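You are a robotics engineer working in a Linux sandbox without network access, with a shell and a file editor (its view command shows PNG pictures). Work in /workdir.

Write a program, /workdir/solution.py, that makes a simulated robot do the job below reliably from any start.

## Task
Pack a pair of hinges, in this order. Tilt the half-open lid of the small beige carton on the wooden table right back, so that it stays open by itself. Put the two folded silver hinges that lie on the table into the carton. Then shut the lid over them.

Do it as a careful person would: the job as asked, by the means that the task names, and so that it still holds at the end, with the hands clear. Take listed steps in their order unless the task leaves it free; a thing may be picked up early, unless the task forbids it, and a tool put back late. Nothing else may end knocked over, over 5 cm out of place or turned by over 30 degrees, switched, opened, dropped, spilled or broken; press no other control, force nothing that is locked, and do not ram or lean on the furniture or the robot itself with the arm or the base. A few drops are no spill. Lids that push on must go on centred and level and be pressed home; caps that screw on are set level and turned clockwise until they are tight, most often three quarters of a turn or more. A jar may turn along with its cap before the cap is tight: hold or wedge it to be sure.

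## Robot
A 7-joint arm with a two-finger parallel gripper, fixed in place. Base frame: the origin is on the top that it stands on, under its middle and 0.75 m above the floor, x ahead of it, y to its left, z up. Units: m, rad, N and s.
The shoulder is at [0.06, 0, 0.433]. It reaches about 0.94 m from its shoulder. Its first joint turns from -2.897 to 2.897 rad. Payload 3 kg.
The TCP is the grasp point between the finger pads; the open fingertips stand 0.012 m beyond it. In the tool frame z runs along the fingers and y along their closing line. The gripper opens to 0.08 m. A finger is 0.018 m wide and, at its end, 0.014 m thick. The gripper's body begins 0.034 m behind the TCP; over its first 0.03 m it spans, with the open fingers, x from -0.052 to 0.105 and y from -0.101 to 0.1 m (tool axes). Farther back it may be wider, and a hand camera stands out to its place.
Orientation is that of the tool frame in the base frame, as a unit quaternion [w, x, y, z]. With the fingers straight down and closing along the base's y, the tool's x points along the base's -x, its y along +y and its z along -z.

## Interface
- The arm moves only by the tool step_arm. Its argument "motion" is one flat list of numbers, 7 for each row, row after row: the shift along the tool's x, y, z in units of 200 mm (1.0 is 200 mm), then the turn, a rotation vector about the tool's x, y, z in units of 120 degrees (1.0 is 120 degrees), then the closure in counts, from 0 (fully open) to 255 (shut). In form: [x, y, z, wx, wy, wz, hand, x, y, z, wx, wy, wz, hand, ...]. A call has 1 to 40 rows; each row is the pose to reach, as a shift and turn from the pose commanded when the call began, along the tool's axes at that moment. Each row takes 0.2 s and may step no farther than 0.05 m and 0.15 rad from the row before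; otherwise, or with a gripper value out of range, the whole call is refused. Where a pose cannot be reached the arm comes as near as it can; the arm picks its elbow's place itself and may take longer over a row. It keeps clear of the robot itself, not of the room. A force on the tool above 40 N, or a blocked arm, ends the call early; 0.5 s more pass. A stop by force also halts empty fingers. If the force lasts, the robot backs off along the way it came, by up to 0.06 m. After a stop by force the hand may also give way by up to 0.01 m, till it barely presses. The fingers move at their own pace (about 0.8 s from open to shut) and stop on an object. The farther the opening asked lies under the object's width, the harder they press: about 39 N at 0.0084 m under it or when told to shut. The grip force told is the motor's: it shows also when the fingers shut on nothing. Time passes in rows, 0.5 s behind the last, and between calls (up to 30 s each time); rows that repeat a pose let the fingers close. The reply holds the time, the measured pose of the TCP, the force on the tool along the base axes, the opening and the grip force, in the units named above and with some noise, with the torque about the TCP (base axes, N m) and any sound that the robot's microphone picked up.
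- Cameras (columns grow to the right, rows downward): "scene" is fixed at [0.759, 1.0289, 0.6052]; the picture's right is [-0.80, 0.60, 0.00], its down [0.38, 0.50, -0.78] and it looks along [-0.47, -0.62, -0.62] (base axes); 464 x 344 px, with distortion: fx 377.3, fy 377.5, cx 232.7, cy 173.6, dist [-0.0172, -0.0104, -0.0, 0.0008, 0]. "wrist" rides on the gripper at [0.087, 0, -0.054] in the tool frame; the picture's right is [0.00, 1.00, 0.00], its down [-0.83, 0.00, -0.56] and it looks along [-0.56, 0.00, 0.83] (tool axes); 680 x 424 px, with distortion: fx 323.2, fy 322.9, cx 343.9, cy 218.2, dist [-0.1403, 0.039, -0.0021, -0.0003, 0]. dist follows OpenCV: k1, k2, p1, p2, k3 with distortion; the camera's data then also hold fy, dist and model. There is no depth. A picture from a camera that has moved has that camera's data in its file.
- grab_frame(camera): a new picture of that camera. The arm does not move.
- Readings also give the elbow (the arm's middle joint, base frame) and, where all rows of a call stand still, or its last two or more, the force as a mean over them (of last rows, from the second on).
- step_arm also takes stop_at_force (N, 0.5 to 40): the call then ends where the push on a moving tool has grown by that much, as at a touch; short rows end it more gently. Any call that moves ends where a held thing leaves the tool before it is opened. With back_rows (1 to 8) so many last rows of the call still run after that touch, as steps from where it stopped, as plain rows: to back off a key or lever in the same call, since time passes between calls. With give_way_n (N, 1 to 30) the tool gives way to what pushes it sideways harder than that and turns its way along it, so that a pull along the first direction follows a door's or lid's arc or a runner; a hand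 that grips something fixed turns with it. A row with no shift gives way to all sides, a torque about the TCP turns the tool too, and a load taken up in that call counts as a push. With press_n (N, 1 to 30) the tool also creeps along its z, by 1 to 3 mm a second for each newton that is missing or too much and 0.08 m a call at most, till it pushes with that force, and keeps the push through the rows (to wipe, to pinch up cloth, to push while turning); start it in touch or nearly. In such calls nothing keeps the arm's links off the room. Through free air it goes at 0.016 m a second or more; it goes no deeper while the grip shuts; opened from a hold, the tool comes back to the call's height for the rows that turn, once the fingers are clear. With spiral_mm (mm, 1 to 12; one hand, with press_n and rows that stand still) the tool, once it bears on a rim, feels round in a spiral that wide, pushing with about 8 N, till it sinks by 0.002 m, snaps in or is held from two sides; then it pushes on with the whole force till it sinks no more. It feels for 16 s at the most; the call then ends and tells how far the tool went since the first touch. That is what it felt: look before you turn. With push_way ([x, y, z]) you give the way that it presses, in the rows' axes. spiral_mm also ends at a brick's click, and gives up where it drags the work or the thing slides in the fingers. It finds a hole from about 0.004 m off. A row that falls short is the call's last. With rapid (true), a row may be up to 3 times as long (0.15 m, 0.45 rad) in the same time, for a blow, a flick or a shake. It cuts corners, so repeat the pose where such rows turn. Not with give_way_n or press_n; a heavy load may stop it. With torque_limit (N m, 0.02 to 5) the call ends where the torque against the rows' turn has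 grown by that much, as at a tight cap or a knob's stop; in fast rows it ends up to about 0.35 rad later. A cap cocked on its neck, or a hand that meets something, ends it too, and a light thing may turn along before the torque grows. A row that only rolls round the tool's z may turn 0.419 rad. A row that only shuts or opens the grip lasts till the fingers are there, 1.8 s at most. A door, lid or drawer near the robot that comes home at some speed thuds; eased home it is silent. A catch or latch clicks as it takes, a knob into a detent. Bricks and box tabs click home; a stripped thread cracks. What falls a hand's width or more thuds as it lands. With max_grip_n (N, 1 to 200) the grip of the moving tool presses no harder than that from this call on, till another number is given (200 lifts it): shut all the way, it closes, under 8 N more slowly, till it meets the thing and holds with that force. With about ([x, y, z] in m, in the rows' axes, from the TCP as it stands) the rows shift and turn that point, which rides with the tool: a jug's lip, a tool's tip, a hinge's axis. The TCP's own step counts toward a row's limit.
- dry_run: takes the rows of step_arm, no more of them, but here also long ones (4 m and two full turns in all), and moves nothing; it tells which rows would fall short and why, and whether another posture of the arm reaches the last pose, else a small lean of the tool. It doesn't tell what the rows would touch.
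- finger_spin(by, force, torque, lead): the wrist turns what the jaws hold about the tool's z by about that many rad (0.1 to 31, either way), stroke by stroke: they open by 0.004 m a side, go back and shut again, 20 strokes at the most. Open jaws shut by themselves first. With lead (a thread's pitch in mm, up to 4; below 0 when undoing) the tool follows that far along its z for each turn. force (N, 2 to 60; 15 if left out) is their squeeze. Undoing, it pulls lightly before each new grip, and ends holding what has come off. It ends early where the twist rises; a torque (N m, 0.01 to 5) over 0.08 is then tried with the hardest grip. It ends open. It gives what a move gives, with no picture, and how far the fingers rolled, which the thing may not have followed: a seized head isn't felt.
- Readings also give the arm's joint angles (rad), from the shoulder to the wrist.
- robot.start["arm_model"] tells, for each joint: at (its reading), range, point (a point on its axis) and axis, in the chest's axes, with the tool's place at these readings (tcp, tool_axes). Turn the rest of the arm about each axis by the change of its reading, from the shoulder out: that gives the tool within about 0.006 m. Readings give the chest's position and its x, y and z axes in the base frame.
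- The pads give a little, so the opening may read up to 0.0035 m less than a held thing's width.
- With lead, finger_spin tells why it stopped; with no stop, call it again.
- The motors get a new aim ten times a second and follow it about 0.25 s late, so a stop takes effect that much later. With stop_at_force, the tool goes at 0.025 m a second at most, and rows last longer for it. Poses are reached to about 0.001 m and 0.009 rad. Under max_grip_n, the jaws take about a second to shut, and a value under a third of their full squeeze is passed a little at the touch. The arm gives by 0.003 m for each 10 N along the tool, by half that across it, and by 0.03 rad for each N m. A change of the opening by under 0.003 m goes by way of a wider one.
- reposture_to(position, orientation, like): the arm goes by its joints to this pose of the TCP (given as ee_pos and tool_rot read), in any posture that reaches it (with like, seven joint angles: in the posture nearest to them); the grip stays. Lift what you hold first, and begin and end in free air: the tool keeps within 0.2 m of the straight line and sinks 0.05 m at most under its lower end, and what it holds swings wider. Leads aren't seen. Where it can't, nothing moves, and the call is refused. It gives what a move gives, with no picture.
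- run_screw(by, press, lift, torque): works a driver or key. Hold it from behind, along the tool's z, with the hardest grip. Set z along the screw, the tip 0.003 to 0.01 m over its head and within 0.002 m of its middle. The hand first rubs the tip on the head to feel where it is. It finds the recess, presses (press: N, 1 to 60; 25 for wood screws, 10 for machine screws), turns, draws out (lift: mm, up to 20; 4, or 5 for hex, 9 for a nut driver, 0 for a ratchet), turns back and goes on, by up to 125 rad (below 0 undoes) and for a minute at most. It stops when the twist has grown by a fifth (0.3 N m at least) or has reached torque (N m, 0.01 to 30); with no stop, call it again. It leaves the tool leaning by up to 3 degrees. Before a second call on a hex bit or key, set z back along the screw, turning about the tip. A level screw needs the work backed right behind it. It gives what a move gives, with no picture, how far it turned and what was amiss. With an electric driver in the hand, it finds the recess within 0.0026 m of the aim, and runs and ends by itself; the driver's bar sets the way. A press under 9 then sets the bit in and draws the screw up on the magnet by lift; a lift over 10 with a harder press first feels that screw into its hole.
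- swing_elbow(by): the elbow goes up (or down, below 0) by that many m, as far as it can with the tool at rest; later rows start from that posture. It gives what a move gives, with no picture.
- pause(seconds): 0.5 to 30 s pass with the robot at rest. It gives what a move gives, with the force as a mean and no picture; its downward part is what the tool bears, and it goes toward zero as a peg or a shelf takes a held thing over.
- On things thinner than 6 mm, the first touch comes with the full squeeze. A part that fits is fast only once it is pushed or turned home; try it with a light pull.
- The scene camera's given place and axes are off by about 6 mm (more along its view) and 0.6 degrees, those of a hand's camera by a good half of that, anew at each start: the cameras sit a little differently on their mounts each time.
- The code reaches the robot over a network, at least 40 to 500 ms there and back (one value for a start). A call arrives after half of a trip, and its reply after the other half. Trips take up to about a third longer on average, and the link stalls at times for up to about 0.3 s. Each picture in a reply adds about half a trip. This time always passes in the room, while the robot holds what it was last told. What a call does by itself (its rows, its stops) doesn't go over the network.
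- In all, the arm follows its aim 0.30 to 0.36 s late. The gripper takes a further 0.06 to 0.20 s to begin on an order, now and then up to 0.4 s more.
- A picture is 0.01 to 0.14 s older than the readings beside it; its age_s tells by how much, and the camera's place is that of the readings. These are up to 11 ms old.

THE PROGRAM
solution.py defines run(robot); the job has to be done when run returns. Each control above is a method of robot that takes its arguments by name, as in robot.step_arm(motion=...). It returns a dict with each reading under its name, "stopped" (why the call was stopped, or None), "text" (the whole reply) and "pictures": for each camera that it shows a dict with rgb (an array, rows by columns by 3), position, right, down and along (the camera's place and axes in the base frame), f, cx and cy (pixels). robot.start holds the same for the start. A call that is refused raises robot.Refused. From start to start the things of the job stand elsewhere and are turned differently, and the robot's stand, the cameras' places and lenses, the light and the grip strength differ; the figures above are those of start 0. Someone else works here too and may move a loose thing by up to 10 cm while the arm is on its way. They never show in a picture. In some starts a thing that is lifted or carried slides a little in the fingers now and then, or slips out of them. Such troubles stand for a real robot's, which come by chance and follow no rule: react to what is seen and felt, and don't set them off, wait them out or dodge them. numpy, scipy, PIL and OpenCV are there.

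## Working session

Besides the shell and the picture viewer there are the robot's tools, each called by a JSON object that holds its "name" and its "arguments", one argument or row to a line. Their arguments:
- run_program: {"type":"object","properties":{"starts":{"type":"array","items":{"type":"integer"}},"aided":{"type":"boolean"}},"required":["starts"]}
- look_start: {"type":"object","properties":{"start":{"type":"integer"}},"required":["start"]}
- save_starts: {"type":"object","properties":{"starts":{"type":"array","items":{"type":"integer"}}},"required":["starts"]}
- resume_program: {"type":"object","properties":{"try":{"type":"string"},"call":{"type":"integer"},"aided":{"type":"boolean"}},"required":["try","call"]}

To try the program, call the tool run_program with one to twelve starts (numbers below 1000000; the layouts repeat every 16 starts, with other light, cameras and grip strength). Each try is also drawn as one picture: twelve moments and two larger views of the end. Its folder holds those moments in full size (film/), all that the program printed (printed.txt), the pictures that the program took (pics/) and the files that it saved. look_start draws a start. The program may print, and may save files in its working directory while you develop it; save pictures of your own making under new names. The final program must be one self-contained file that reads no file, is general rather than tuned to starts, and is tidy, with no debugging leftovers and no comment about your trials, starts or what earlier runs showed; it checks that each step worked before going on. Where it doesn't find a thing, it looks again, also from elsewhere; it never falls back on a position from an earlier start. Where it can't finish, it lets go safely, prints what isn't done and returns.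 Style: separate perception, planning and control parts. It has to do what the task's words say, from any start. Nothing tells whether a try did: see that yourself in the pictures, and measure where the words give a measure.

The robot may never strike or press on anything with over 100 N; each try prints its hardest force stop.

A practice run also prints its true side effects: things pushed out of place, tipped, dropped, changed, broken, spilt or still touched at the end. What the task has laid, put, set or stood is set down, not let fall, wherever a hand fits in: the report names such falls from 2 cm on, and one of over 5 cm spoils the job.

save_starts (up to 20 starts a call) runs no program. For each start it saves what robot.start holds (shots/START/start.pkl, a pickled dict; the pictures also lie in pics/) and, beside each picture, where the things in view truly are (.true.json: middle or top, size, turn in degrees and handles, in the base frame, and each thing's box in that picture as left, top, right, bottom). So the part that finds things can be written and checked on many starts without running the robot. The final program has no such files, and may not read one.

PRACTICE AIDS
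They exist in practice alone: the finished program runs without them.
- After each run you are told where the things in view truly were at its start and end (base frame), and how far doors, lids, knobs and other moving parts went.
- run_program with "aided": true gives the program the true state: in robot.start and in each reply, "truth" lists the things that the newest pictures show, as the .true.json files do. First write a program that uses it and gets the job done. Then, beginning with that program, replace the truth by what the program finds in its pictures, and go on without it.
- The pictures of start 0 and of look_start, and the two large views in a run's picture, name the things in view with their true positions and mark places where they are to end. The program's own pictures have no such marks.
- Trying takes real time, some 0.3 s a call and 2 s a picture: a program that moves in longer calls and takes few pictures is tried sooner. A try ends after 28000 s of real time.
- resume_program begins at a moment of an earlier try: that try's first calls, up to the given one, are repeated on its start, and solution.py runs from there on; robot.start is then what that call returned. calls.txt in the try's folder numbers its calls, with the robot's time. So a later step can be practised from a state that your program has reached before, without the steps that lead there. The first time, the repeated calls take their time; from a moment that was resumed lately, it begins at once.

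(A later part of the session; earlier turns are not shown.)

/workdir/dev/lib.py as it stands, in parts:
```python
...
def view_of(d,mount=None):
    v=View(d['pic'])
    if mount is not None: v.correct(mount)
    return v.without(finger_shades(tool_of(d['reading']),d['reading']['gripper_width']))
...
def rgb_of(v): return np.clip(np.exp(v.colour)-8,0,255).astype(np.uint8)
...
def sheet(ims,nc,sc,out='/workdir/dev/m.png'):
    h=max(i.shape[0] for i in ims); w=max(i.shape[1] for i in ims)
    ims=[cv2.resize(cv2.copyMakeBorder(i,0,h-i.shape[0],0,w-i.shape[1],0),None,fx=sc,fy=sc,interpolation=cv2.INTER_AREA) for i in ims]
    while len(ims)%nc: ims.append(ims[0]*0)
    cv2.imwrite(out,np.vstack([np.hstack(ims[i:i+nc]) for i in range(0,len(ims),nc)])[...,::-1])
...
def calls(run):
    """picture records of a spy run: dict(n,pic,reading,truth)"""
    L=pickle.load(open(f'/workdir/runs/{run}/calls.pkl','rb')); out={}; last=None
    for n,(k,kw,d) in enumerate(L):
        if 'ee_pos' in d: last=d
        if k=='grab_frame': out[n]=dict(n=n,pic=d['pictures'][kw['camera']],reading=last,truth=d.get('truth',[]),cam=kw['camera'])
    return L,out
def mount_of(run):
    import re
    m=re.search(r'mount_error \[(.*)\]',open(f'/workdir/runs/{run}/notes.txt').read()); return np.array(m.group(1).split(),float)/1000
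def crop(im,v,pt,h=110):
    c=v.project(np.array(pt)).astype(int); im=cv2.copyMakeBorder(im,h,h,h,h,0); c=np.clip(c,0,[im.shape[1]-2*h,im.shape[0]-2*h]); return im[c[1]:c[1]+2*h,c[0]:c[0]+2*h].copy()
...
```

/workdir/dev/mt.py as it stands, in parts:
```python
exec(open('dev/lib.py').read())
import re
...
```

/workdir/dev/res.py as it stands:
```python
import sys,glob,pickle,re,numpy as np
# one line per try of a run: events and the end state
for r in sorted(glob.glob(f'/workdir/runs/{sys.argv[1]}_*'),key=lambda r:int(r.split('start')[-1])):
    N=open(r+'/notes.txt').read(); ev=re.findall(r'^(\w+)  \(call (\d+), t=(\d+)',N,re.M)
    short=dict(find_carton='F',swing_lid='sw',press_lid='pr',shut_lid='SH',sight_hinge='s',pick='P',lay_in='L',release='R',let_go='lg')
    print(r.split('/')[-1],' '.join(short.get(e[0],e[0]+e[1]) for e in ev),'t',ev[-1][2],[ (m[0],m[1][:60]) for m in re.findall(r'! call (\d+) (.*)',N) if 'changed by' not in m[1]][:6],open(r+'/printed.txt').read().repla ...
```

{"name": "run_program", "arguments": {
  "starts": [100000,100001,100002,100003,100004,100005,100006,100008,100009,100011,100012,100015]
}}

```text
start 100000: the program ran to its end; ended at 367 s after 140 calls; force stops 0; side effects: none; picture: runs/047_start100000/film.png
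truly, at the start (base frame, m): carton lid middle [0.431, 0.347, 0.045], turned to 65.0 degrees (shut 0.0, open 150.0); butt hinge middle [0.605, 0.628, 0.003], turned -40.0 degrees; hinge carton top [0.424, 0.354, 0.001], turned -135.0 degrees; butt hinge middle [0.376, 0.435, 0.003], turned -101.0 degrees; twin electrodes middle [0.561, 0.005, 0.135], slid to -0.0 (shut 0.0, open 0.031); bench welder weld button middle [0.474, -0.247, 0.211], slid to -0.0 (shut 0.0, open 0.005); bench welder main switch middle [0.479, -0.149, 0.106], turned to 0.0 degrees (shut 0.0, open 90.0); bench welder heat dial middle [0.43, -0.197, 0.106], turned to 0.0 degrees (shut -50.0, open 50.0); welding shuttle middle [0.507, 0.002, 0.028], slid to 0.0 (shut 0.0, open 0.105); bench welder counter reset button middle [0.384, -0.247, 0.107], slid to -0.0 (shut 0.0, open 0.003); steel flap blank middle [0.318, -0.141, 0.001], turned -114.0 degrees; steel flap blank middle [0.225, -0.188, 0.001], turned -148.0 degrees
truly, at the end (base frame, m): carton lid middle [0.42, 0.358, 0.027], turned to -0.0 degrees (shut 0.0, open 150.0); hinge carton top [0.422, 0.357, 0.001], turned -136.0 degrees; hinge carton middle [0.422, 0.357, 0.014], turned -136.0 degrees; twin electrodes middle [0.561, 0.005, 0.135], slid to -0.0 (shut 0.0, open 0.031); welding shuttle middle [0.507, 0.002, 0.028], slid to 0.0 (shut 0.0, open 0.105)
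truly, parts that move: carton lid turns from 0 (shut) to 150 (open) degrees: 65 at the start, -0 to 150 on the way, -0 at the end; twin electrodes slides from 0 (shut) to 31 (open) mm: -0 at the start, -0 to -0 on the way, -0 at the end; bench welder weld button slides from 0 (shut) to 5 (open) mm: -0 at the start, -0 to -0 on the way, -0 at the end; bench welder main switch turns from 0 (shut) to 90 (open) degrees: 0 at the start, 0 to 0 on the way, 0 at the end; bench welder heat dial turns from -50 (shut) to 50 (open) degrees: 0 at the start, 0 to 0 on the way, 0 at the end; welding shuttle slides from 0 (shut) to 105 (open) mm: 0 at the start, 0 to 0 on the way, 0 at the end; bench welder counter reset button slides from 0 (shut) to 3 (open) mm: -0 at the start, -0 to -0 on the way, -0 at the end; hinge leaf turns from 180 (shut) to 0 (open) degrees: 180 at the start, 180 to 180 on the way, 180 at the end
Trying again: test drop
Both hinges are in the carton and its lid is shut.

start 100001: the program ran to its end; ended at 304 s after 134 calls; force stops 0; side effects: none; picture: runs/047_start100001/film.png
truly, at the start (base frame, m): carton lid middle [0.395, 0.312, 0.045], turned to 65.0 degrees (shut 0.0, open 150.0); butt hinge middle [0.561, 0.489, 0.003], turned 66.0 degrees; hinge carton top [0.389, 0.318, 0.001], turned -135.0 degrees; butt hinge middle [0.27, 0.301, 0.003], turned 125.0 degrees; hinge carton middle [0.389, 0.318, 0.014], turned -135.0 degrees; hinge leaf middle [0.271, 0.299, 0.005], turned to 180.0 degrees (shut 180.0, open 0.0); hinge leaf middle [0.56, 0.487, 0.005], turned to 180.0 degrees (shut 180.0, open 0.0); twin electrodes middle [0.525, -0.03, 0.135], slid to -0.0 (shut 0.0, open 0.031); welding shuttle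 middle [0.472, -0.033, 0.028], slid to 0.0 (shut 0.0, open 0.105)
truly, at the end (base frame, m): carton lid middle [0.386, 0.328, 0.027], turned to -0.0 degrees (shut 0.0, open 150.0); hinge carton top [0.387, 0.327, 0.001], turned -135.0 degrees; hinge carton middle [0.387, 0.327, 0.014], turned -135.0 degrees; twin electrodes middle [0.525, -0.03, 0.135], slid to -0.0 (shut 0.0, open 0.031); welding shuttle middle [0.472, -0.033, 0.028], slid to 0.0 (shut 0.0, open 0.105)
truly, parts that move: carton lid turns from 0 (shut) to 150 (open) degrees: 65 at the start, -0 to 150 on the way, -0 at the end; hinge leaf turns from 180 (shut) to 0 (open) degrees: 180 at the start, 180 to 180 on the way, 180 at the end; hinge leaf turns from 180 (shut) to 0 (open) degrees: 180 at the start, 180 to 180 on the way, 180 at the end; twin electrodes slides from 0 (shut) to 31 (open) mm: -0 at the start, -0 to -0 on the way, -0 at the end; welding shuttle slides from 0 (shut) to 105 (open) mm: 0 at the start, 0 to 0 on the way, 0 at the end; hinge leaf turns from 180 (shut) to 0 (open) degrees: 180 at the start, 180 to 180 on the way, 180 at the end; hinge leaf turns from 180 (shut) to 0 (open) degrees: 172.7 at the start, 172.6 to 172.7 on the way, 172.6 at the end; hinge leaf turns from 180 (shut) to 0 (open) degrees: 172 at the start, 172 to 172 on the way, 172 at the end
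Trying again: the hinge left the fingers
Trying again: test drop
Both hinges are in the carton and its lid is shut.

start 100002: the program ran to its end; ended at 311 s after 150 calls; force stops 0; side effects: none; picture: runs/047_start100002/film.png
truly, at the start (base frame, m): carton lid middle [0.501, 0.418, 0.045], turned to 65.0 degrees (shut 0.0, open 150.0); butt hinge middle [0.545, 0.572, 0.003], turned 128.0 degrees; hinge carton top [0.495, 0.424, 0.001], turned -135.0 degrees; butt hinge middle [0.262, 0.278, 0.003], turned 22.0 degrees; twin electrodes middle [0.631, 0.076, 0.135], slid to -0.0 (shut 0.0, open 0.031); hinge carton middle [0.495, 0.424, 0.014], turned -135.0 degrees; welding shuttle middle [0.578, 0.073, 0.028], slid to 0.0 (shut 0.0, open 0.105); hinge leaf middle [0.26, 0.277, 0.005], turned to 180.0 degrees (shut 180.0, open 0.0); bench welder main switch middle [0.549, -0.078, 0.106], turned to 0.0 degrees (shut 0.0, open 90.0); bench welder heat dial middle [0.501, -0.126, 0.106], turned to 0.0 degrees (shut -50.0, open 50.0); hinge leaf middle [0.546, 0.571, 0.005], turned to 180.0 degrees (shut 180.0, open 0.0)
truly, at the end (base frame, m): carton lid middle [0.489, 0.432, 0.027], turned to -0.0 degrees (shut 0.0, open 150.0); hinge carton top [0.491, 0.43, 0.001], turned -135.0 degrees; hinge carton middle [0.491, 0.43, 0.014], turned -135.0 degrees; twin electrodes middle [0.631, 0.076, 0.135], slid to -0.0 (shut 0.0, open 0.031); welding shuttle middle [0.578, 0.073, 0.028], slid to 0.0 (shut 0.0, open 0.105)
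truly, parts that move: carton lid turns from 0 (shut) to 150 (open) degrees: 65 at the start, -0 to 150 on the way, -0 at the end; twin electrodes slides from 0 (shut) to 31 (open) mm: -0 at the start, -0 to -0 on the way, -0 at the end; welding shuttle slides from 0 (shut) to 105 (open) mm: 0 at the start, 0 to 0 on the way, 0 at the end; hinge leaf turns from 180 (shut) to 0 (open) degrees: 180 at the start, 179.3 to 180 on the way, 179.3 at the end; bench welder main switch turns from 0 (shut) to 90 (open) degrees: 0 at the start, 0 to 0 on the way, 0 at the end; bench welder heat dial turns from -50 (shut) to 50 (open) degrees: 0 at the start, 0 to 0 on the way, 0 at the end; hinge leaf turns from 180 (shut) to 0 (open) degrees: 180 at the start, 179 to 180 on the way, 179 at the end; hinge leaf turns from 180 (shut) to 0 (open) degrees: 179 at the start, 179 to 179 on the way, 179 at the end
Trying again: test drop
Both hinges are in the carton and its lid is shut.

start 100003: the program ran to its end; ended at 270 s after 131 calls; force stops 0; side effects: none; picture: runs/047_start100003/film.png
truly, at the start (base frame, m): carton lid middle [0.431, 0.347, 0.045], turned to 65.0 degrees (shut 0.0, open 150.0); butt hinge middle [0.609, 0.51, 0.003], turned -57.0 degrees; hinge carton top [0.424, 0.354, 0.001], turned -135.0 degrees; butt hinge middle [0.353, 0.452, 0.003], turned 149.0 degrees; twin electrodes middle [0.561, 0.005, 0.135], slid to -0.0 (shut 0.0, open 0.031); welding shuttle middle [0.507, 0.002, 0.028], slid to 0.0 (shut 0.0, open 0.105); bench welder main switch middle [0.479, -0.149, 0.106], turned to 0.0 degrees (shut 0.0, open 90.0); hinge carton middle [0.424, 0.354, 0.014], turned -135.0 degrees; bench welder heat dial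 middle [0.43, -0.197, 0.106], turned to 0.0 degrees (shut -50.0, open 50.0); steel flap blank middle [0.318, -0.141, 0.001], turned -114.0 degrees; hinge leaf middle [0.354, 0.451, 0.005], turned to 180.0 degrees (shut 180.0, open 0.0); bench welder counter reset button middle [0.384, -0.247, 0.107], slid to -0.0 (shut 0.0, open 0.003)
truly, at the end (base frame, m): carton lid middle [0.414, 0.364, 0.027], turned to -0.0 degrees (shut 0.0, open 150.0); hinge carton top [0.416, 0.363, 0.001], turned -136.0 degrees; hinge carton middle [0.416, 0.363, 0.014], turned -136.0 degrees; welding shuttle middle [0.507, 0.002, 0.028], slid to 0.0 (shut 0.0, open 0.105)
truly, parts that move: carton lid turns from 0 (shut) to 150 (open) degrees: 65 at the start, -0 to 150 on the way, -0 at the end; twin electrodes slides from 0 (shut) to 31 (open) mm: -0 at the start, -0 to -0 on the way, -0 at the end; welding shuttle slides from 0 (shut) to 105 (open) mm: 0 at the start, 0 to 0 on the way, 0 at the end; bench welder main switch turns from 0 (shut) to 90 (open) degrees: 0 at the start, 0 to 0 on the way, 0 at the end; bench welder heat dial turns from -50 (shut) to 50 (open) degrees: 0 at the start, 0 to 0 on the way, 0 at the end; hinge leaf turns from 180 (shut) to 0 (open) degrees: 180 at the start, 180 to 180 on the way, 180 at the end; bench welder counter reset button slides from 0 (shut) to 3 (open) mm: -0 at the start, -0 to -0 on the way, -0 at the end; hinge leaf turns from 180 (shut) to 0 (open) degrees: 180 at the start, 180 to 180 on the way, 180 at the end
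Trying again: test drop
Both hinges are in the carton and its lid is shut.

start 100004: the program ran to its end; ended at 265 s after 124 calls; force stops 0; side effects: none; picture: runs/047_start100004/film.png
truly, at the start (base frame, m): carton lid middle [0.431, 0.347, 0.045], turned to 65.0 degrees (shut 0.0, open 150.0); butt hinge middle [0.506, 0.396, 0.003], turned -115.0 degrees; hinge carton top [0.424, 0.354, 0.001], turned -135.0 degrees; butt hinge middle [0.28, 0.111, 0.003], turned 45.0 degrees; hinge carton middle [0.424, 0.354, 0.014], turned -135.0 degrees; hinge leaf middle [0.507, 0.397, 0.005], turned to 180.0 degrees (shut 180.0, open 0.0); hinge leaf middle [0.279, 0.11, 0.005], turned to 180.0 degrees (shut 180.0, open 0.0); twin electrodes middle [0.561, 0.005, 0.135], slid to -0.0 (shut 0.0, open 0.031); welding shuttle middle [0.507, 0.002, 0.028], slid to 0.0 (shut 0.0, open 0.105)
truly, at the end (base frame, m): carton lid middle [0.419, 0.359, 0.027], turned to -0.0 degrees (shut 0.0, open 150.0); hinge carton top [0.421, 0.357, 0.001], turned -136.0 degrees; hinge carton middle [0.421, 0.357, 0.014], turned -136.0 degrees; welding shuttle middle [0.507, 0.002, 0.028], slid to 0.0 (shut 0.0, open 0.105)
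truly, parts that move: carton lid turns from 0 (shut) to 150 (open) degrees: 65 at the start, -0 to 150 on the way, -0 at the end; hinge leaf turns from 180 (shut) to 0 (open) degrees: 180 at the start, 179.2 to 180 on the way, 179.2 at the end; hinge leaf turns from 180 (shut) to 0 (open) degrees: 180 at the start, 180 to 180 on the way, 180 at the end; twin electrodes slides from 0 (shut) to 31 (open) mm: -0 at the start, -0 to -0 on the way, -0 at the end; welding shuttle slides from 0 (shut) to 105 (open) mm: 0 at the start, 0 to 0 on the way, 0 at the end; hinge leaf turns from 180 (shut) to 0 (open) degrees: 180 at the start, 180 to 180 on the way, 180 at the end; hinge leaf turns from 180 (shut) to 0 (open) degrees: 180 at the start, 180 to 180 on the way, 180 at the end; hinge leaf turns from 180 (shut) to 0 (open) degrees: 180 at the start, 180 to 180 on the way, 180 at the end
Trying again: test drop
Both hinges are in the carton and its lid is shut.

start 100005: the program ran to its end; ended at 886 s after 384 calls; force stops 0; side effects: none; picture: runs/047_start100005/film.png
truly, at the start (base frame, m): carton lid middle [0.431, 0.347, 0.045], turned to 65.0 degrees (shut 0.0, open 150.0); butt hinge middle [0.475, 0.491, 0.003], turned -125.0 degrees; hinge carton top [0.424, 0.354, 0.001], turned -135.0 degrees; butt hinge middle [0.488, 0.308, 0.003], turned -36.0 degrees; twin electrodes middle [0.561, 0.005, 0.135], slid to -0.0 (shut 0.0, open 0.031); hinge leaf middle [0.486, 0.309, 0.005], turned to 180.0 degrees (shut 180.0, open 0.0); hinge carton middle [0.424, 0.354, 0.014], turned -135.0 degrees; welding shuttle middle [0.507, 0.002, 0.028], slid to 0.0 (shut 0.0, open 0.105); hinge leaf middle [0.477, 0.492, 0.005],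 turned to 180.0 degrees (shut 180.0, open 0.0); bench welder main switch middle [0.479, -0.149, 0.106], turned to 0.0 degrees (shut 0.0, open 90.0)
truly, at the end (base frame, m): carton lid middle [0.448, 0.331, 0.037], turned to 150.0 degrees (shut 0.0, open 150.0); butt hinge middle [0.475, 0.491, 0.003], turned -125.0 degrees; hinge carton top [0.424, 0.355, 0.001], turned -135.0 degrees; butt hinge middle [0.44, 0.473, 0.006], turned -45.0 degrees; hinge carton middle [0.424, 0.355, 0.014], turned -135.0 degrees; hinge leaf middle [0.439, 0.474, 0.008], turned to 180.0 degrees (shut 180.0, open 0.0); hinge leaf middle [0.477, 0.492, 0.005], turned to 180.0 degrees (shut 180.0, open 0.0); twin electrodes middle [0.561, 0.005, 0.135], slid to -0.0 (shut 0.0, open 0.031); welding shuttle middle [0.507, 0.002, 0.028], slid to 0.0 (shut 0.0, open 0.105)
truly, parts that move: carton lid turns from 0 (shut) to 150 (open) degrees: 65 at the start, 64.8 to 150 on the way, 150 at the end; twin electrodes slides from 0 (shut) to 31 (open) mm: -0 at the start, -0 to -0 on the way, -0 at the end; hinge leaf turns from 180 (shut) to 0 (open) degrees: 180 at the start, 180 to 180 on the way, 180 at the end; welding shuttle slides from 0 (shut) to 105 (open) mm: 0 at the start, 0 to 0 on the way, 0 at the end; hinge leaf turns from 180 (shut) to 0 (open) degrees: 180 at the start, 180 to 180 on the way, 180 at the end; bench welder main switch turns from 0 (shut) to 90 (open) degrees: 0 at the start, 0 to 0 on the way, 0 at the end; hinge leaf turns from 180 (shut) to 0 (open) degrees: 180 at the start, 180 to 180 on the way, 180 at the end; hinge leaf turns from 180 (shut) to 0 (open) degrees: 180 at the start, 180 to 180 on the way, 180 at the end
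Trying again: test drop
Stopped: a hinge could not be put into the carton.
Not done: put both hinges in, shut the lid.

start 100006: the program ran to its end; ended at 295 s after 128 calls; force stops 0; side effects: none; picture: runs/047_start100006/film.png
truly, at the start (base frame, m): carton lid middle [0.395, 0.312, 0.045], turned to 65.0 degrees (shut 0.0, open 150.0); butt hinge middle [0.542, 0.662, 0.003], turned 131.0 degrees; hinge carton top [0.389, 0.318, 0.001], turned -135.0 degrees; butt hinge middle [0.336, 0.259, 0.003], turned 52.0 degrees; hinge carton middle [0.389, 0.318, 0.014], turned -135.0 degrees; hinge leaf middle [0.335, 0.258, 0.005], turned to 180.0 degrees (shut 180.0, open 0.0)
truly, at the end (base frame, m): carton lid middle [0.382, 0.325, 0.027], turned to -0.0 degrees (shut 0.0, open 150.0); hinge carton top [0.383, 0.323, 0.001], turned -134.0 degrees; hinge carton middle [0.383, 0.323, 0.014], turned -134.0 degrees; twin electrodes middle [0.525, -0.03, 0.135], slid to -0.0 (shut 0.0, open 0.031); welding shuttle middle [0.472, -0.033, 0.028], slid to 0.0 (shut 0.0, open 0.105)
truly, parts that move: carton lid turns from 0 (shut) to 150 (open) degrees: 65 at the start, -0 to 150 on the way, -0 at the end; hinge leaf turns from 180 (shut) to 0 (open) degrees: 180 at the start, 180 to 180 on the way, 180 at the end; hinge leaf turns from 180 (shut) to 0 (open) degrees: 180 at the start, 180 to 180 on the way, 180 at the end; hinge leaf turns from 180 (shut) to 0 (open) degrees: 180 at the start, 180 to 180 on the way, 180 at the end; twin electrodes slides from 0 (shut) to 31 (open) mm: -0 at the start, -0 to -0 on the way, -0 at the end; welding shuttle slides from 0 (shut) to 105 (open) mm: 0 at the start, 0 to 0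 on the way, 0 at the end; hinge leaf turns from 180 (shut) to 0 (open) degrees: 179.8 at the start, 179.8 to 179.8 on the way, 179.8 at the end; hinge leaf turns from 180 (shut) to 0 (open) degrees: 179.8 at the start, 179.8 to 179.8 on the way, 179.8 at the end
Trying again: test drop
Both hinges are in the carton and its lid is shut.

start 100008: the program ran to its end; ended at 292 s after 116 calls; force stops 0; side effects: none; picture: runs/047_start100008/film.png
truly, at the start (base frame, m): carton lid middle [0.466, 0.383, 0.045], turned to 65.0 degrees (shut 0.0, open 150.0); butt hinge middle [0.588, 0.647, 0.003], turned 132.0 degrees; hinge carton top [0.46, 0.389, 0.001], turned -135.0 degrees; butt hinge middle [0.293, 0.221, 0.003], turned 99.0 degrees
truly, at the end (base frame, m): carton lid middle [0.454, 0.395, 0.027], turned to -0.0 degrees (shut 0.0, open 150.0); hinge carton top [0.456, 0.393, 0.001], turned -135.0 degrees; hinge carton middle [0.456, 0.393, 0.014], turned -135.0 degrees; twin electrodes middle [0.596, 0.04, 0.135], slid to -0.0 (shut 0.0, open 0.031); welding shuttle middle [0.543, 0.037, 0.028], slid to 0.0 (shut 0.0, open 0.105)
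truly, parts that move: carton lid turns from 0 (shut) to 150 (open) degrees: 65 at the start, -0 to 150 on the way, -0 at the end; hinge leaf turns from 180 (shut) to 0 (open) degrees: 180 at the start, 180 to 180 on the way, 180 at the end; hinge leaf turns from 180 (shut) to 0 (open) degrees: 180 at the start, 180 to 180 on the way, 180 at the end; twin electrodes slides from 0 (shut) to 31 (open) mm: -0 at the start, -0 to -0 on the way, -0 at the end; welding shuttle slides from 0 (shut) to 105 (open) mm: 0 at the start, 0 to 0 on the way, 0 at the end; hinge leaf turns from 180 (shut) to 0 (open) degrees: 180 at the start, 180 to 180 on the way, 180 at the end; hinge leaf turns from 180 (shut) to 0 (open) degrees: 179.8 at the start, 179.8 to 179.8 on the way, 179.8 at the end; hinge leaf turns from 180 (shut) to 0 (open) degrees: 180 at the start, 180 to 180 on the way, 180 at the end
Trying again: test drop
Both hinges are in the carton and its lid is shut.

start 100009: the program ran to its end; ended at 342 s after 157 calls; force stops 0; side effects: none; picture: runs/047_start100009/film.png
truly, at the start (base frame, m): carton lid middle [0.572, 0.489, 0.045], turned to 65.0 degrees (shut 0.0, open 150.0); butt hinge middle [0.65, 0.57, 0.003], turned 72.0 degrees; hinge carton top [0.566, 0.495, 0.001], turned -135.0 degrees; butt hinge middle [0.224, 0.311, 0.003], turned 56.0 degrees; hinge leaf middle [0.223, 0.309, 0.005], turned to 180.0 degrees (shut 180.0, open 0.0); hinge carton middle [0.566, 0.495, 0.014], turned -135.0 degrees
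truly, at the end (base frame, m): carton lid middle [0.541, 0.486, 0.027], turned to -0.0 degrees (shut 0.0, open 150.0); hinge carton top [0.542, 0.484, 0.001], turned -135.0 degrees; hinge carton middle [0.542, 0.484, 0.014], turned -135.0 degrees; twin electrodes middle [0.702, 0.147, 0.135], slid to -0.0 (shut 0.0, open 0.031); welding shuttle middle [0.649, 0.143, 0.028], slid to 0.0 (shut 0.0, open 0.105)
truly, parts that move: carton lid turns from 0 (shut) to 150 (open) degrees: 65 at the start, -0 to 150 on the way, -0 at the end; hinge leaf turns from 180 (shut) to 0 (open) degrees: 180 at the start, 180 to 180 on the way, 180 at the end; twin electrodes slides from 0 (shut) to 31 (open) mm: -0 at the start, -0 to -0 on the way, -0 at the end; hinge leaf turns from 180 (shut) to 0 (open) degrees: 180 at the start, 180 to 180 on the way, 180 at the end; hinge leaf turns from 180 (shut) to 0 (open) degrees: 180 at the start, 180 to 180 on the way, 180 at the end; welding shuttle slides from 0 (shut) to 105 (open) mm: 0 at the start, 0 to 0 on the way, 0 at the end; hinge leaf turns from 180 (shut) to 0 (open) degrees: 180 at the start, 180 to 180 on the way, 180 at the end; hinge leaf turns from 180 (shut) to 0 (open) degrees: 179.9 at the start, 179.9 to 179.9 on the way, 179.9 at the end
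Trying again: test drop
Both hinges are in the carton and its lid is shut.

start 100011: the program ran to its end; ended at 1135 s after 486 calls; force stops 0; side effects: none; picture: runs/047_start100011/film.png
truly, at the start (base frame, m): carton lid middle [0.431, 0.347, 0.045], turned to 65.0 degrees (shut 0.0, open 150.0); butt hinge middle [0.657, 0.472, 0.003], turned -47.0 degrees; hinge carton top [0.424, 0.354, 0.001], turned -135.0 degrees; butt hinge middle [0.371, 0.418, 0.003], turned 177.0 degrees; hinge carton middle [0.424, 0.354, 0.014], turned -135.0 degrees; twin electrodes middle [0.561, 0.005, 0.135], slid to -0.0 (shut 0.0, open 0.031); hinge leaf middle [0.373, 0.417, 0.005], turned to 180.0 degrees (shut 180.0, open 0.0); hinge leaf middle [0.656, 0.473, 0.005], turned to 180.0 degrees (shut 180.0, open 0.0); welding shuttle middle [0.507, 0.002, 0.028], slid to 0.0 (shut 0.0, open 0.105)
truly, at the end (base frame, m): carton lid middle [0.444, 0.334, 0.037], turned to 150.0 degrees (shut 0.0, open 150.0); butt hinge middle [0.421, 0.359, 0.004], turned -45.0 degrees; hinge carton top [0.42, 0.358, 0.001], turned -135.0 degrees; butt hinge middle [0.4, 0.379, 0.003], turned 134.0 degrees; hinge carton middle [0.42, 0.358, 0.014], turned -135.0 degrees; hinge leaf middle [0.42, 0.36, 0.006], turned to 180.0 degrees (shut 180.0, open 0.0); hinge leaf middle [0.401, 0.378, 0.005], turned to 180.0 degrees (shut 180.0, open 0.0); welding shuttle middle [0.507, 0.002, 0.028], slid to 0.0 (shut 0.0, open 0.105)
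truly, parts that move: carton lid turns from 0 (shut) to 150 (open) degrees: 65 at the start, 64.6 to 150 on the way, 150 at the end; twin electrodes slides from 0 (shut) to 31 (open) mm: -0 at the start, -0 to -0 on the way, -0 at the end; hinge leaf turns from 180 (shut) to 0 (open) degrees: 180 at the start, 180 to 180 on the way, 180 at the end; hinge leaf turns from 180 (shut) to 0 (open) degrees: 180 at the start, 180 to 180 on the way, 180 at the end; welding shuttle slides from 0 (shut) to 105 (open) mm: 0 at the start, 0 to 0 on the way, 0 at the end; hinge leaf turns from 180 (shut) to 0 (open) degrees: 180 at the start, 180 to 180 on the way, 180 at the end; hinge leaf turns from 180 (shut) to 0 (open) degrees: 179.9 at the start, 179.9 to 179.9 on the way, 179.9 at the end; hinge leaf turns from 180 (shut) to 0 (open) degrees: 179.9 at the start, 179.9 to 179.9 on the way, 179.9 at the end
Trying again: test drop
Stopped: a hinge could not be put into the carton.
Not done: put both hinges in, shut the lid.

start 100012: the program ran to its end; ended at 293 s after 134 calls; force stops 0; side effects: none; picture: runs/047_start100012/film.png
truly, at the start (base frame, m): carton lid middle [0.55, -0.059, 0.045], turned to 65.0 degrees (shut 0.0, open 150.0); butt hinge middle [0.742, -0.14, 0.003], turned 163.0 degrees; hinge carton top [0.55, -0.05, 0.001], turned 180.0 degrees; butt hinge middle [0.3, 0.01, 0.003], turned 134.0 degrees; twin electrodes middle [0.4, -0.393, 0.135], slid to -0.0 (shut 0.0, open 0.031); bench welder main switch middle [0.233, -0.444, 0.106], turned to 0.0 degrees (shut 0.0, open 90.0); bench welder heat dial middle [0.165, -0.444, 0.106], turned to 0.0 degrees (shut -50.0, open 50.0); welding shuttle middle [0.36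, -0.357, 0.028], slid to 0.0 (shut 0.0, open 0.105); bench welder counter reset button middle [0.097, -0.446, 0.107], slid to -0.0 (shut 0.0, open 0.003); steel flap blank middle [0.125, -0.325, 0.001], turned -159.0 degrees
truly, at the end (base frame, m): carton lid middle [0.551, -0.042, 0.027], turned to -0.0 degrees (shut 0.0, open 150.0); hinge carton top [0.551, -0.044, 0.001], turned 180.0 degrees; hinge carton middle [0.551, -0.044, 0.014], turned 180.0 degrees; twin electrodes middle [0.4, -0.393, 0.135], slid to -0.0 (shut 0.0, open 0.031); welding shuttle middle [0.36, -0.357, 0.028], slid to 0.0 (shut 0.0, open 0.105)
truly, parts that move: carton lid turns from 0 (shut) to 150 (open) degrees: 65 at the start, -0 to 150 on the way, -0 at the end; twin electrodes slides from 0 (shut) to 31 (open) mm: -0 at the start, -0 to -0 on the way, -0 at the end; bench welder main switch turns from 0 (shut) to 90 (open) degrees: 0 at the start, 0 to 0 on the way, 0 at the end; bench welder heat dial turns from -50 (shut) to 50 (open) degrees: 0 at the start, 0 to 0 on the way, 0 at the end; welding shuttle slides from 0 (shut) to 105 (open) mm: 0 at the start, 0 to 0 on the way, 0 at the end; bench welder counter reset button slides from 0 (shut) to 3 (open) mm: -0 at the start, -0 to -0 on the way, -0 at the end; hinge leaf turns from 180 (shut) to 0 (open) degrees: 180 at the start, 180 to 180 on the way, 180 at the end; hinge leaf turns from 180 (shut) to 0 (open) degrees: 180 at the start, 180 to 180 on the way, 180 at the end
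Trying again: test drop
Both hinges are in the carton and its lid is shut.

start 100015: the program ran to its end; ended at 291 s after 138 calls; force stops 0; side effects: none; picture: runs/047_start100015/film.png
truly, at the start (base frame, m): carton lid middle [0.55, -0.059, 0.045], turned to 65.0 degrees (shut 0.0, open 150.0); butt hinge middle [0.809, 0.026, 0.003], turned 161.0 degrees; hinge carton top [0.55, -0.05, 0.001], turned 180.0 degrees; butt hinge middle [0.272, -0.017, 0.003], turned 76.0 degrees; twin electrodes middle [0.4, -0.393, 0.135], slid to -0.0 (shut 0.0, open 0.031); welding shuttle middle [0.36, -0.357, 0.028], slid to 0.0 (shut 0.0, open 0.105); hinge carton middle [0.55, -0.05, 0.014], turned 180.0 degrees; hinge leaf middle [0.272, -0.019, 0.005], turned to 180.0 degrees (shut 180.0, open 0.0); bench welder heat dial middle [0.165, -0.444, 0.106], turned to 0.0 degrees (shut -50.0, open 50.0)
truly, at the end (base frame, m): carton lid middle [0.552, -0.043, 0.027], turned to -0.0 degrees (shut 0.0, open 150.0); hinge carton top [0.552, -0.045, 0.001], turned -180.0 degrees; hinge carton middle [0.552, -0.045, 0.014], turned -180.0 degrees; twin electrodes middle [0.4, -0.393, 0.135], slid to -0.0 (shut 0.0, open 0.031); welding shuttle middle [0.36, -0.357, 0.028], slid to 0.0 (shut 0.0, open 0.105)
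truly, parts that move: carton lid turns from 0 (shut) to 150 (open) degrees: 65 at the start, -0 to 150 on the way, -0 at the end; twin electrodes slides from 0 (shut) to 31 (open) mm: -0 at the start, -0 to -0 on the way, -0 at the end; welding shuttle slides from 0 (shut) to 105 (open) mm: 0 at the start, 0 to 0 on the way, 0 at the end; hinge leaf turns from 180 (shut) to 0 (open) degrees: 180 at the start, 180 to 180 on the way, 180 at the end; bench welder heat dial turns from -50 (shut) to 50 (open) degrees: 0 at the start, 0 to 0 on the way, 0 at the end; hinge leaf turns from 180 (shut) to 0 (open) degrees: 180 at the start, 180 to 180 on the way, 180 at the end; hinge leaf turns from 180 (shut) to 0 (open) degrees: 180 at the start, 180 to 180 on the way, 180 at the end; hinge leaf turns from 180 (shut) to 0 (open) degrees: 180 at the start, 180 to 180 on the way, 180 at the end
Trying again: test drop
Both hinges are in the carton and its lid is shut.
```

```bash
cd /workdir && python dev/res.py 047 | cut -c1-330; sed -n 12,75p runs/047_start100005/notes.txt; echo ......; sed -n '/DROP/,+45p' runs/047_start100011/notes.txt
```

```text
047_start100000 F sw pr s P L R s P L lg s drag87 s P L R SH SH lg t 360 [] Trying again: test drop OK 
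047_start100001 F sw pr s P L lg s feel_in_carton58 s P L lg s P L R SH SH lg t 298 [('51', 'stopped in row 4: the held thing left the tool; the commande')] Trying again: the hinge left the fingers Trying again: test drop OK 
047_start100002 F sw pr s P L R s P s P L lg s fold98 s P L R SH SH lg t 304 [] Trying again: test drop OK 
047_start100003 F sw pr s P L lg s P L R s P L R SH SH lg t 266 [] Trying again: test drop OK 
047_start100004 F sw pr s P L R s P L lg s P L R SH SH lg t 262 [] Trying again: test drop OK 
047_start100005 F sw pr s drag36 s P L lg s feel_in_carton71 s feel_in_carton77 find_hinges79 s feel_in_carton92 find_hinges94 s feel_in_carton107 find_hinges109 s feel_in_carton122 find_hinges124 s feel_in_carton137 find_hinges139 s feel_in_carton153 find_hinges155 s feel_in_carton168 find_hinges170 s feel_in_carton183 find_hin
047_start100006 F sw pr s P L R s drag60 s P L lg s P L R SH SH lg t 288 [] Trying again: test drop OK 
047_start100008 F sw pr s P L lg s P L R s P L R SH SH lg t 284 [] Trying again: test drop OK 
047_start100009 F sw pr s P L R s drag57 make_room59 s drag69 s P L lg s drag106 s P L R SH SH lg t 338 [] Trying again: test drop OK 
047_start100011 F sw pr s P L R s P L lg s feel_in_carton83 find_hinges89 s feel_in_carton102 find_hinges110 s feel_in_carton122 find_hinges128 s feel_in_carton140 find_hinges146 s feel_in_carton158 find_hinges164 s feel_in_carton176 find_hinges183 s feel_in_carton196 find_hinges202 s feel_in_carton214 find_hinges220 s feel_in_c
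047_start100012 F sw pr s P L R s P L lg s drag84 s P L R SH SH lg t 290 [] Trying again: test drop OK 
047_start100015 F sw pr s P L R s P L lg s drag87 s P L R SH SH lg t 285 [] Trying again: test drop OK 
    carton_in C(0.4242,0.3536,45.6,lid 150.0)
drag  (call 36, t=91)
      ! call 42 stopped in row 4: the force on the tool changed by as much as was aske [-0.3, -0.1, 0.3]
    touch_down 0.00129
sight_hinge  (call 44, t=124)
    carton_in C(0.4242,0.3535,45.7,lid 150.0)
pick  (call 46, t=129)
    touch_down 0.000221
    skim_table True
lay_in  (call 58, t=148)
    DROP phase 0 at 17 of 22 (call 58)
let_go  (call 62, t=159)
sight_hinge  (call 63, t=160)
    carton_in C(0.4243,0.3544,45.2,lid 150.0)
    inspect None
feel_in_carton  (call 71, t=177)
    carton_in C(0.4239,0.3543,45.1,lid 150.0)
    steel_on [0 0]
sight_hinge  (call 73, t=181)
    carton_in C(0.4246,0.3545,44.8,lid 150.0)
    carton_in C(0.4252,0.3547,44.9,lid 150.0)
feel_in_carton  (call 77, t=191)
    carton_in C(0.4241,0.3540,45.0,lid 150.0)
    steel_on [0 0]
find_hinges  (call 79, t=194)
    carton_in C(0.4248,0.3536,44.8,lid 150.0)
    hinges_on_table []
    carton_in C(0.4261,0.3535,44.1,lid 150.0)
    hinges_on_table [H(0.4750,0.4939,146.3)]
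sight_hinge  (call 88, t=213)
    carton_in C(0.4245,0.3542,45.1,lid 150.0)
    carton_in C(0.4250,0.3545,45.6,lid 150.0)
feel_in_carton  (call 92, t=227)
    carton_in C(0.4243,0.3542,45.1,lid 150.0)
    steel_on [0 0]
find_hinges  (call 94, t=230)
    carton_in C(0.4243,0.3538,44.7,lid 150.0)
    hinges_on_table []
    carton_in C(0.4261,0.3531,44.1,lid 150.0)
    hinges_on_table [H(0.4760,0.4939,146.3)]
sight_hinge  (call 103, t=250)
    carton_in C(0.4248,0.3543,45.0,lid 150.0)
    carton_in C(0.4251,0.3547,45.3,lid 150.0)
feel_in_carton  (call 107, t=261)
    carton_in C(0.4240,0.3541,45.1,lid 150.0)
    steel_on [0 0]
find_hinges  (call 109, t=264)
    carton_in C(0.4254,0.3540,44.5,lid 150.0)
    hinges_on_table []
    carton_in C(0.4259,0.3537,44.5,lid 150.0)
    hinges_on_table [H(0.4755,0.4939,146.1)]
sight_hinge  (call 118, t=283)
    carton_in C(0.4247,0.3544,45.1,lid 150.0)
    carton_in C(0.4252,0.3546,45.2,lid 150.0)
feel_in_carton  (call 122, t=295)
    carton_in C(0.4240,0.3541,45.0,lid 150.0)
    steel_on [0 0]
find_hinges  (call 124, t=298)
    carton_in C(0.4247,0.3538,46.2,lid 150.0)
    hinges_on_table []
    carton_in C(0.4263,0.3534,43.4,lid 150.0)
    hinges_on_table [H(0.4756,0.4936,145.7)]
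sight_hinge  (call 133, t=317)
    carton_in C(0.4249,0.3545,44.8,lid 150.0)
......
    DROP phase 1 at 8 of 12 (call 70)
let_go  (call 74, t=159)
sight_hinge  (call 75, t=160)
    carton_in C(0.4203,0.3563,44.6,lid 150.0)
    inspect None
feel_in_carton  (call 83, t=174)
    carton_in C(0.4199,0.3571,44.7,lid 150.0)
    steel_on [0.00135 0.000809]
    touch_down -0.000481
find_hinges  (call 89, t=190)
      ! call 92 reposture_to [1.414, 0.105, -0.145, 1.922, -0.658, 1.553, -0.925] []
    carton_in C(0.4219,0.3546,44.5,lid 150.0)
    hinges_on_table [H(0.4191,0.3604,44.5) H(0.3969,0.3821,43.0)]
sight_hinge  (call 94, t=201)
    carton_in C(0.4201,0.3562,44.7,lid 150.0)
    inspect None
feel_in_carton  (call 102, t=221)
    carton_in C(0.4198,0.3569,44.6,lid 150.0)
    steel_on [0.00136 0.000814]
    touch_down 0.000619
find_hinges  (call 110, t=239)
    carton_in C(0.4225,0.3546,44.5,lid 150.0)
    hinges_on_table [H(0.4194,0.3599,44.6) H(0.3973,0.3811,42.4)]
sight_hinge  (call 114, t=247)
    carton_in C(0.4201,0.3562,44.9,lid 150.0)
    inspect None
feel_in_carton  (call 122, t=266)
    carton_in C(0.4197,0.3571,44.5,lid 150.0)
    steel_on [0.00136 0.000814]
    touch_down 0.000319
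find_hinges  (call 128, t=282)
    carton_in C(0.4221,0.3542,45.7,lid 150.0)
    hinges_on_table [H(0.4200,0.3599,44.5) H(0.3973,0.3806,46.5)]
sight_hinge  (call 132, t=289)
    carton_in C(0.4200,0.3565,44.6,lid 150.0)
    inspect None
feel_in_carton  (call 140, t=310)
    carton_in C(0.4198,0.3569,44.6,lid 150.0)
    steel_on [0.00135 0.000809]
    touch_down 0.000619
find_hinges  (call 146, t=326)
    carton_in C(0.4220,0.3543,44.8,lid 150.0)
    hinges_on_table [H(0.4197,0.3600,44.4) H(0.3971,0.3805,46.6)]
sight_hinge  (call 150, t=334)
    carton_in C(0.4201,0.3562,44.6,lid 150.0)
    inspect None
```

```bash
cd /workdir && cat > dev/t.py <<'E'
exec(open('dev/lib.py').read())
ims=[]
for r,a,b,pt in (('047_start100005',63,93,[0.455,0.48,0]),('047_start100011',75,104,[0.405,0.375,0])):
    L,P=calls(r); m=mount_of(r)
    for k in [k for k in sorted(P) if a<=k<=b and P[k]['cam']=='wrist'][:12]:
        v=view_of(P[k],m); im=crop(rgb_of(v),v,pt,130); cv2.putText(im,str(k),(3,14),0,0.5,(0,255,0)); ims.append(im)
    while len(ims)%6: ims.append(ims[0]*0)
sheet(ims,6,1.0)
E
python dev/t.py
```

```text
(no output)
```

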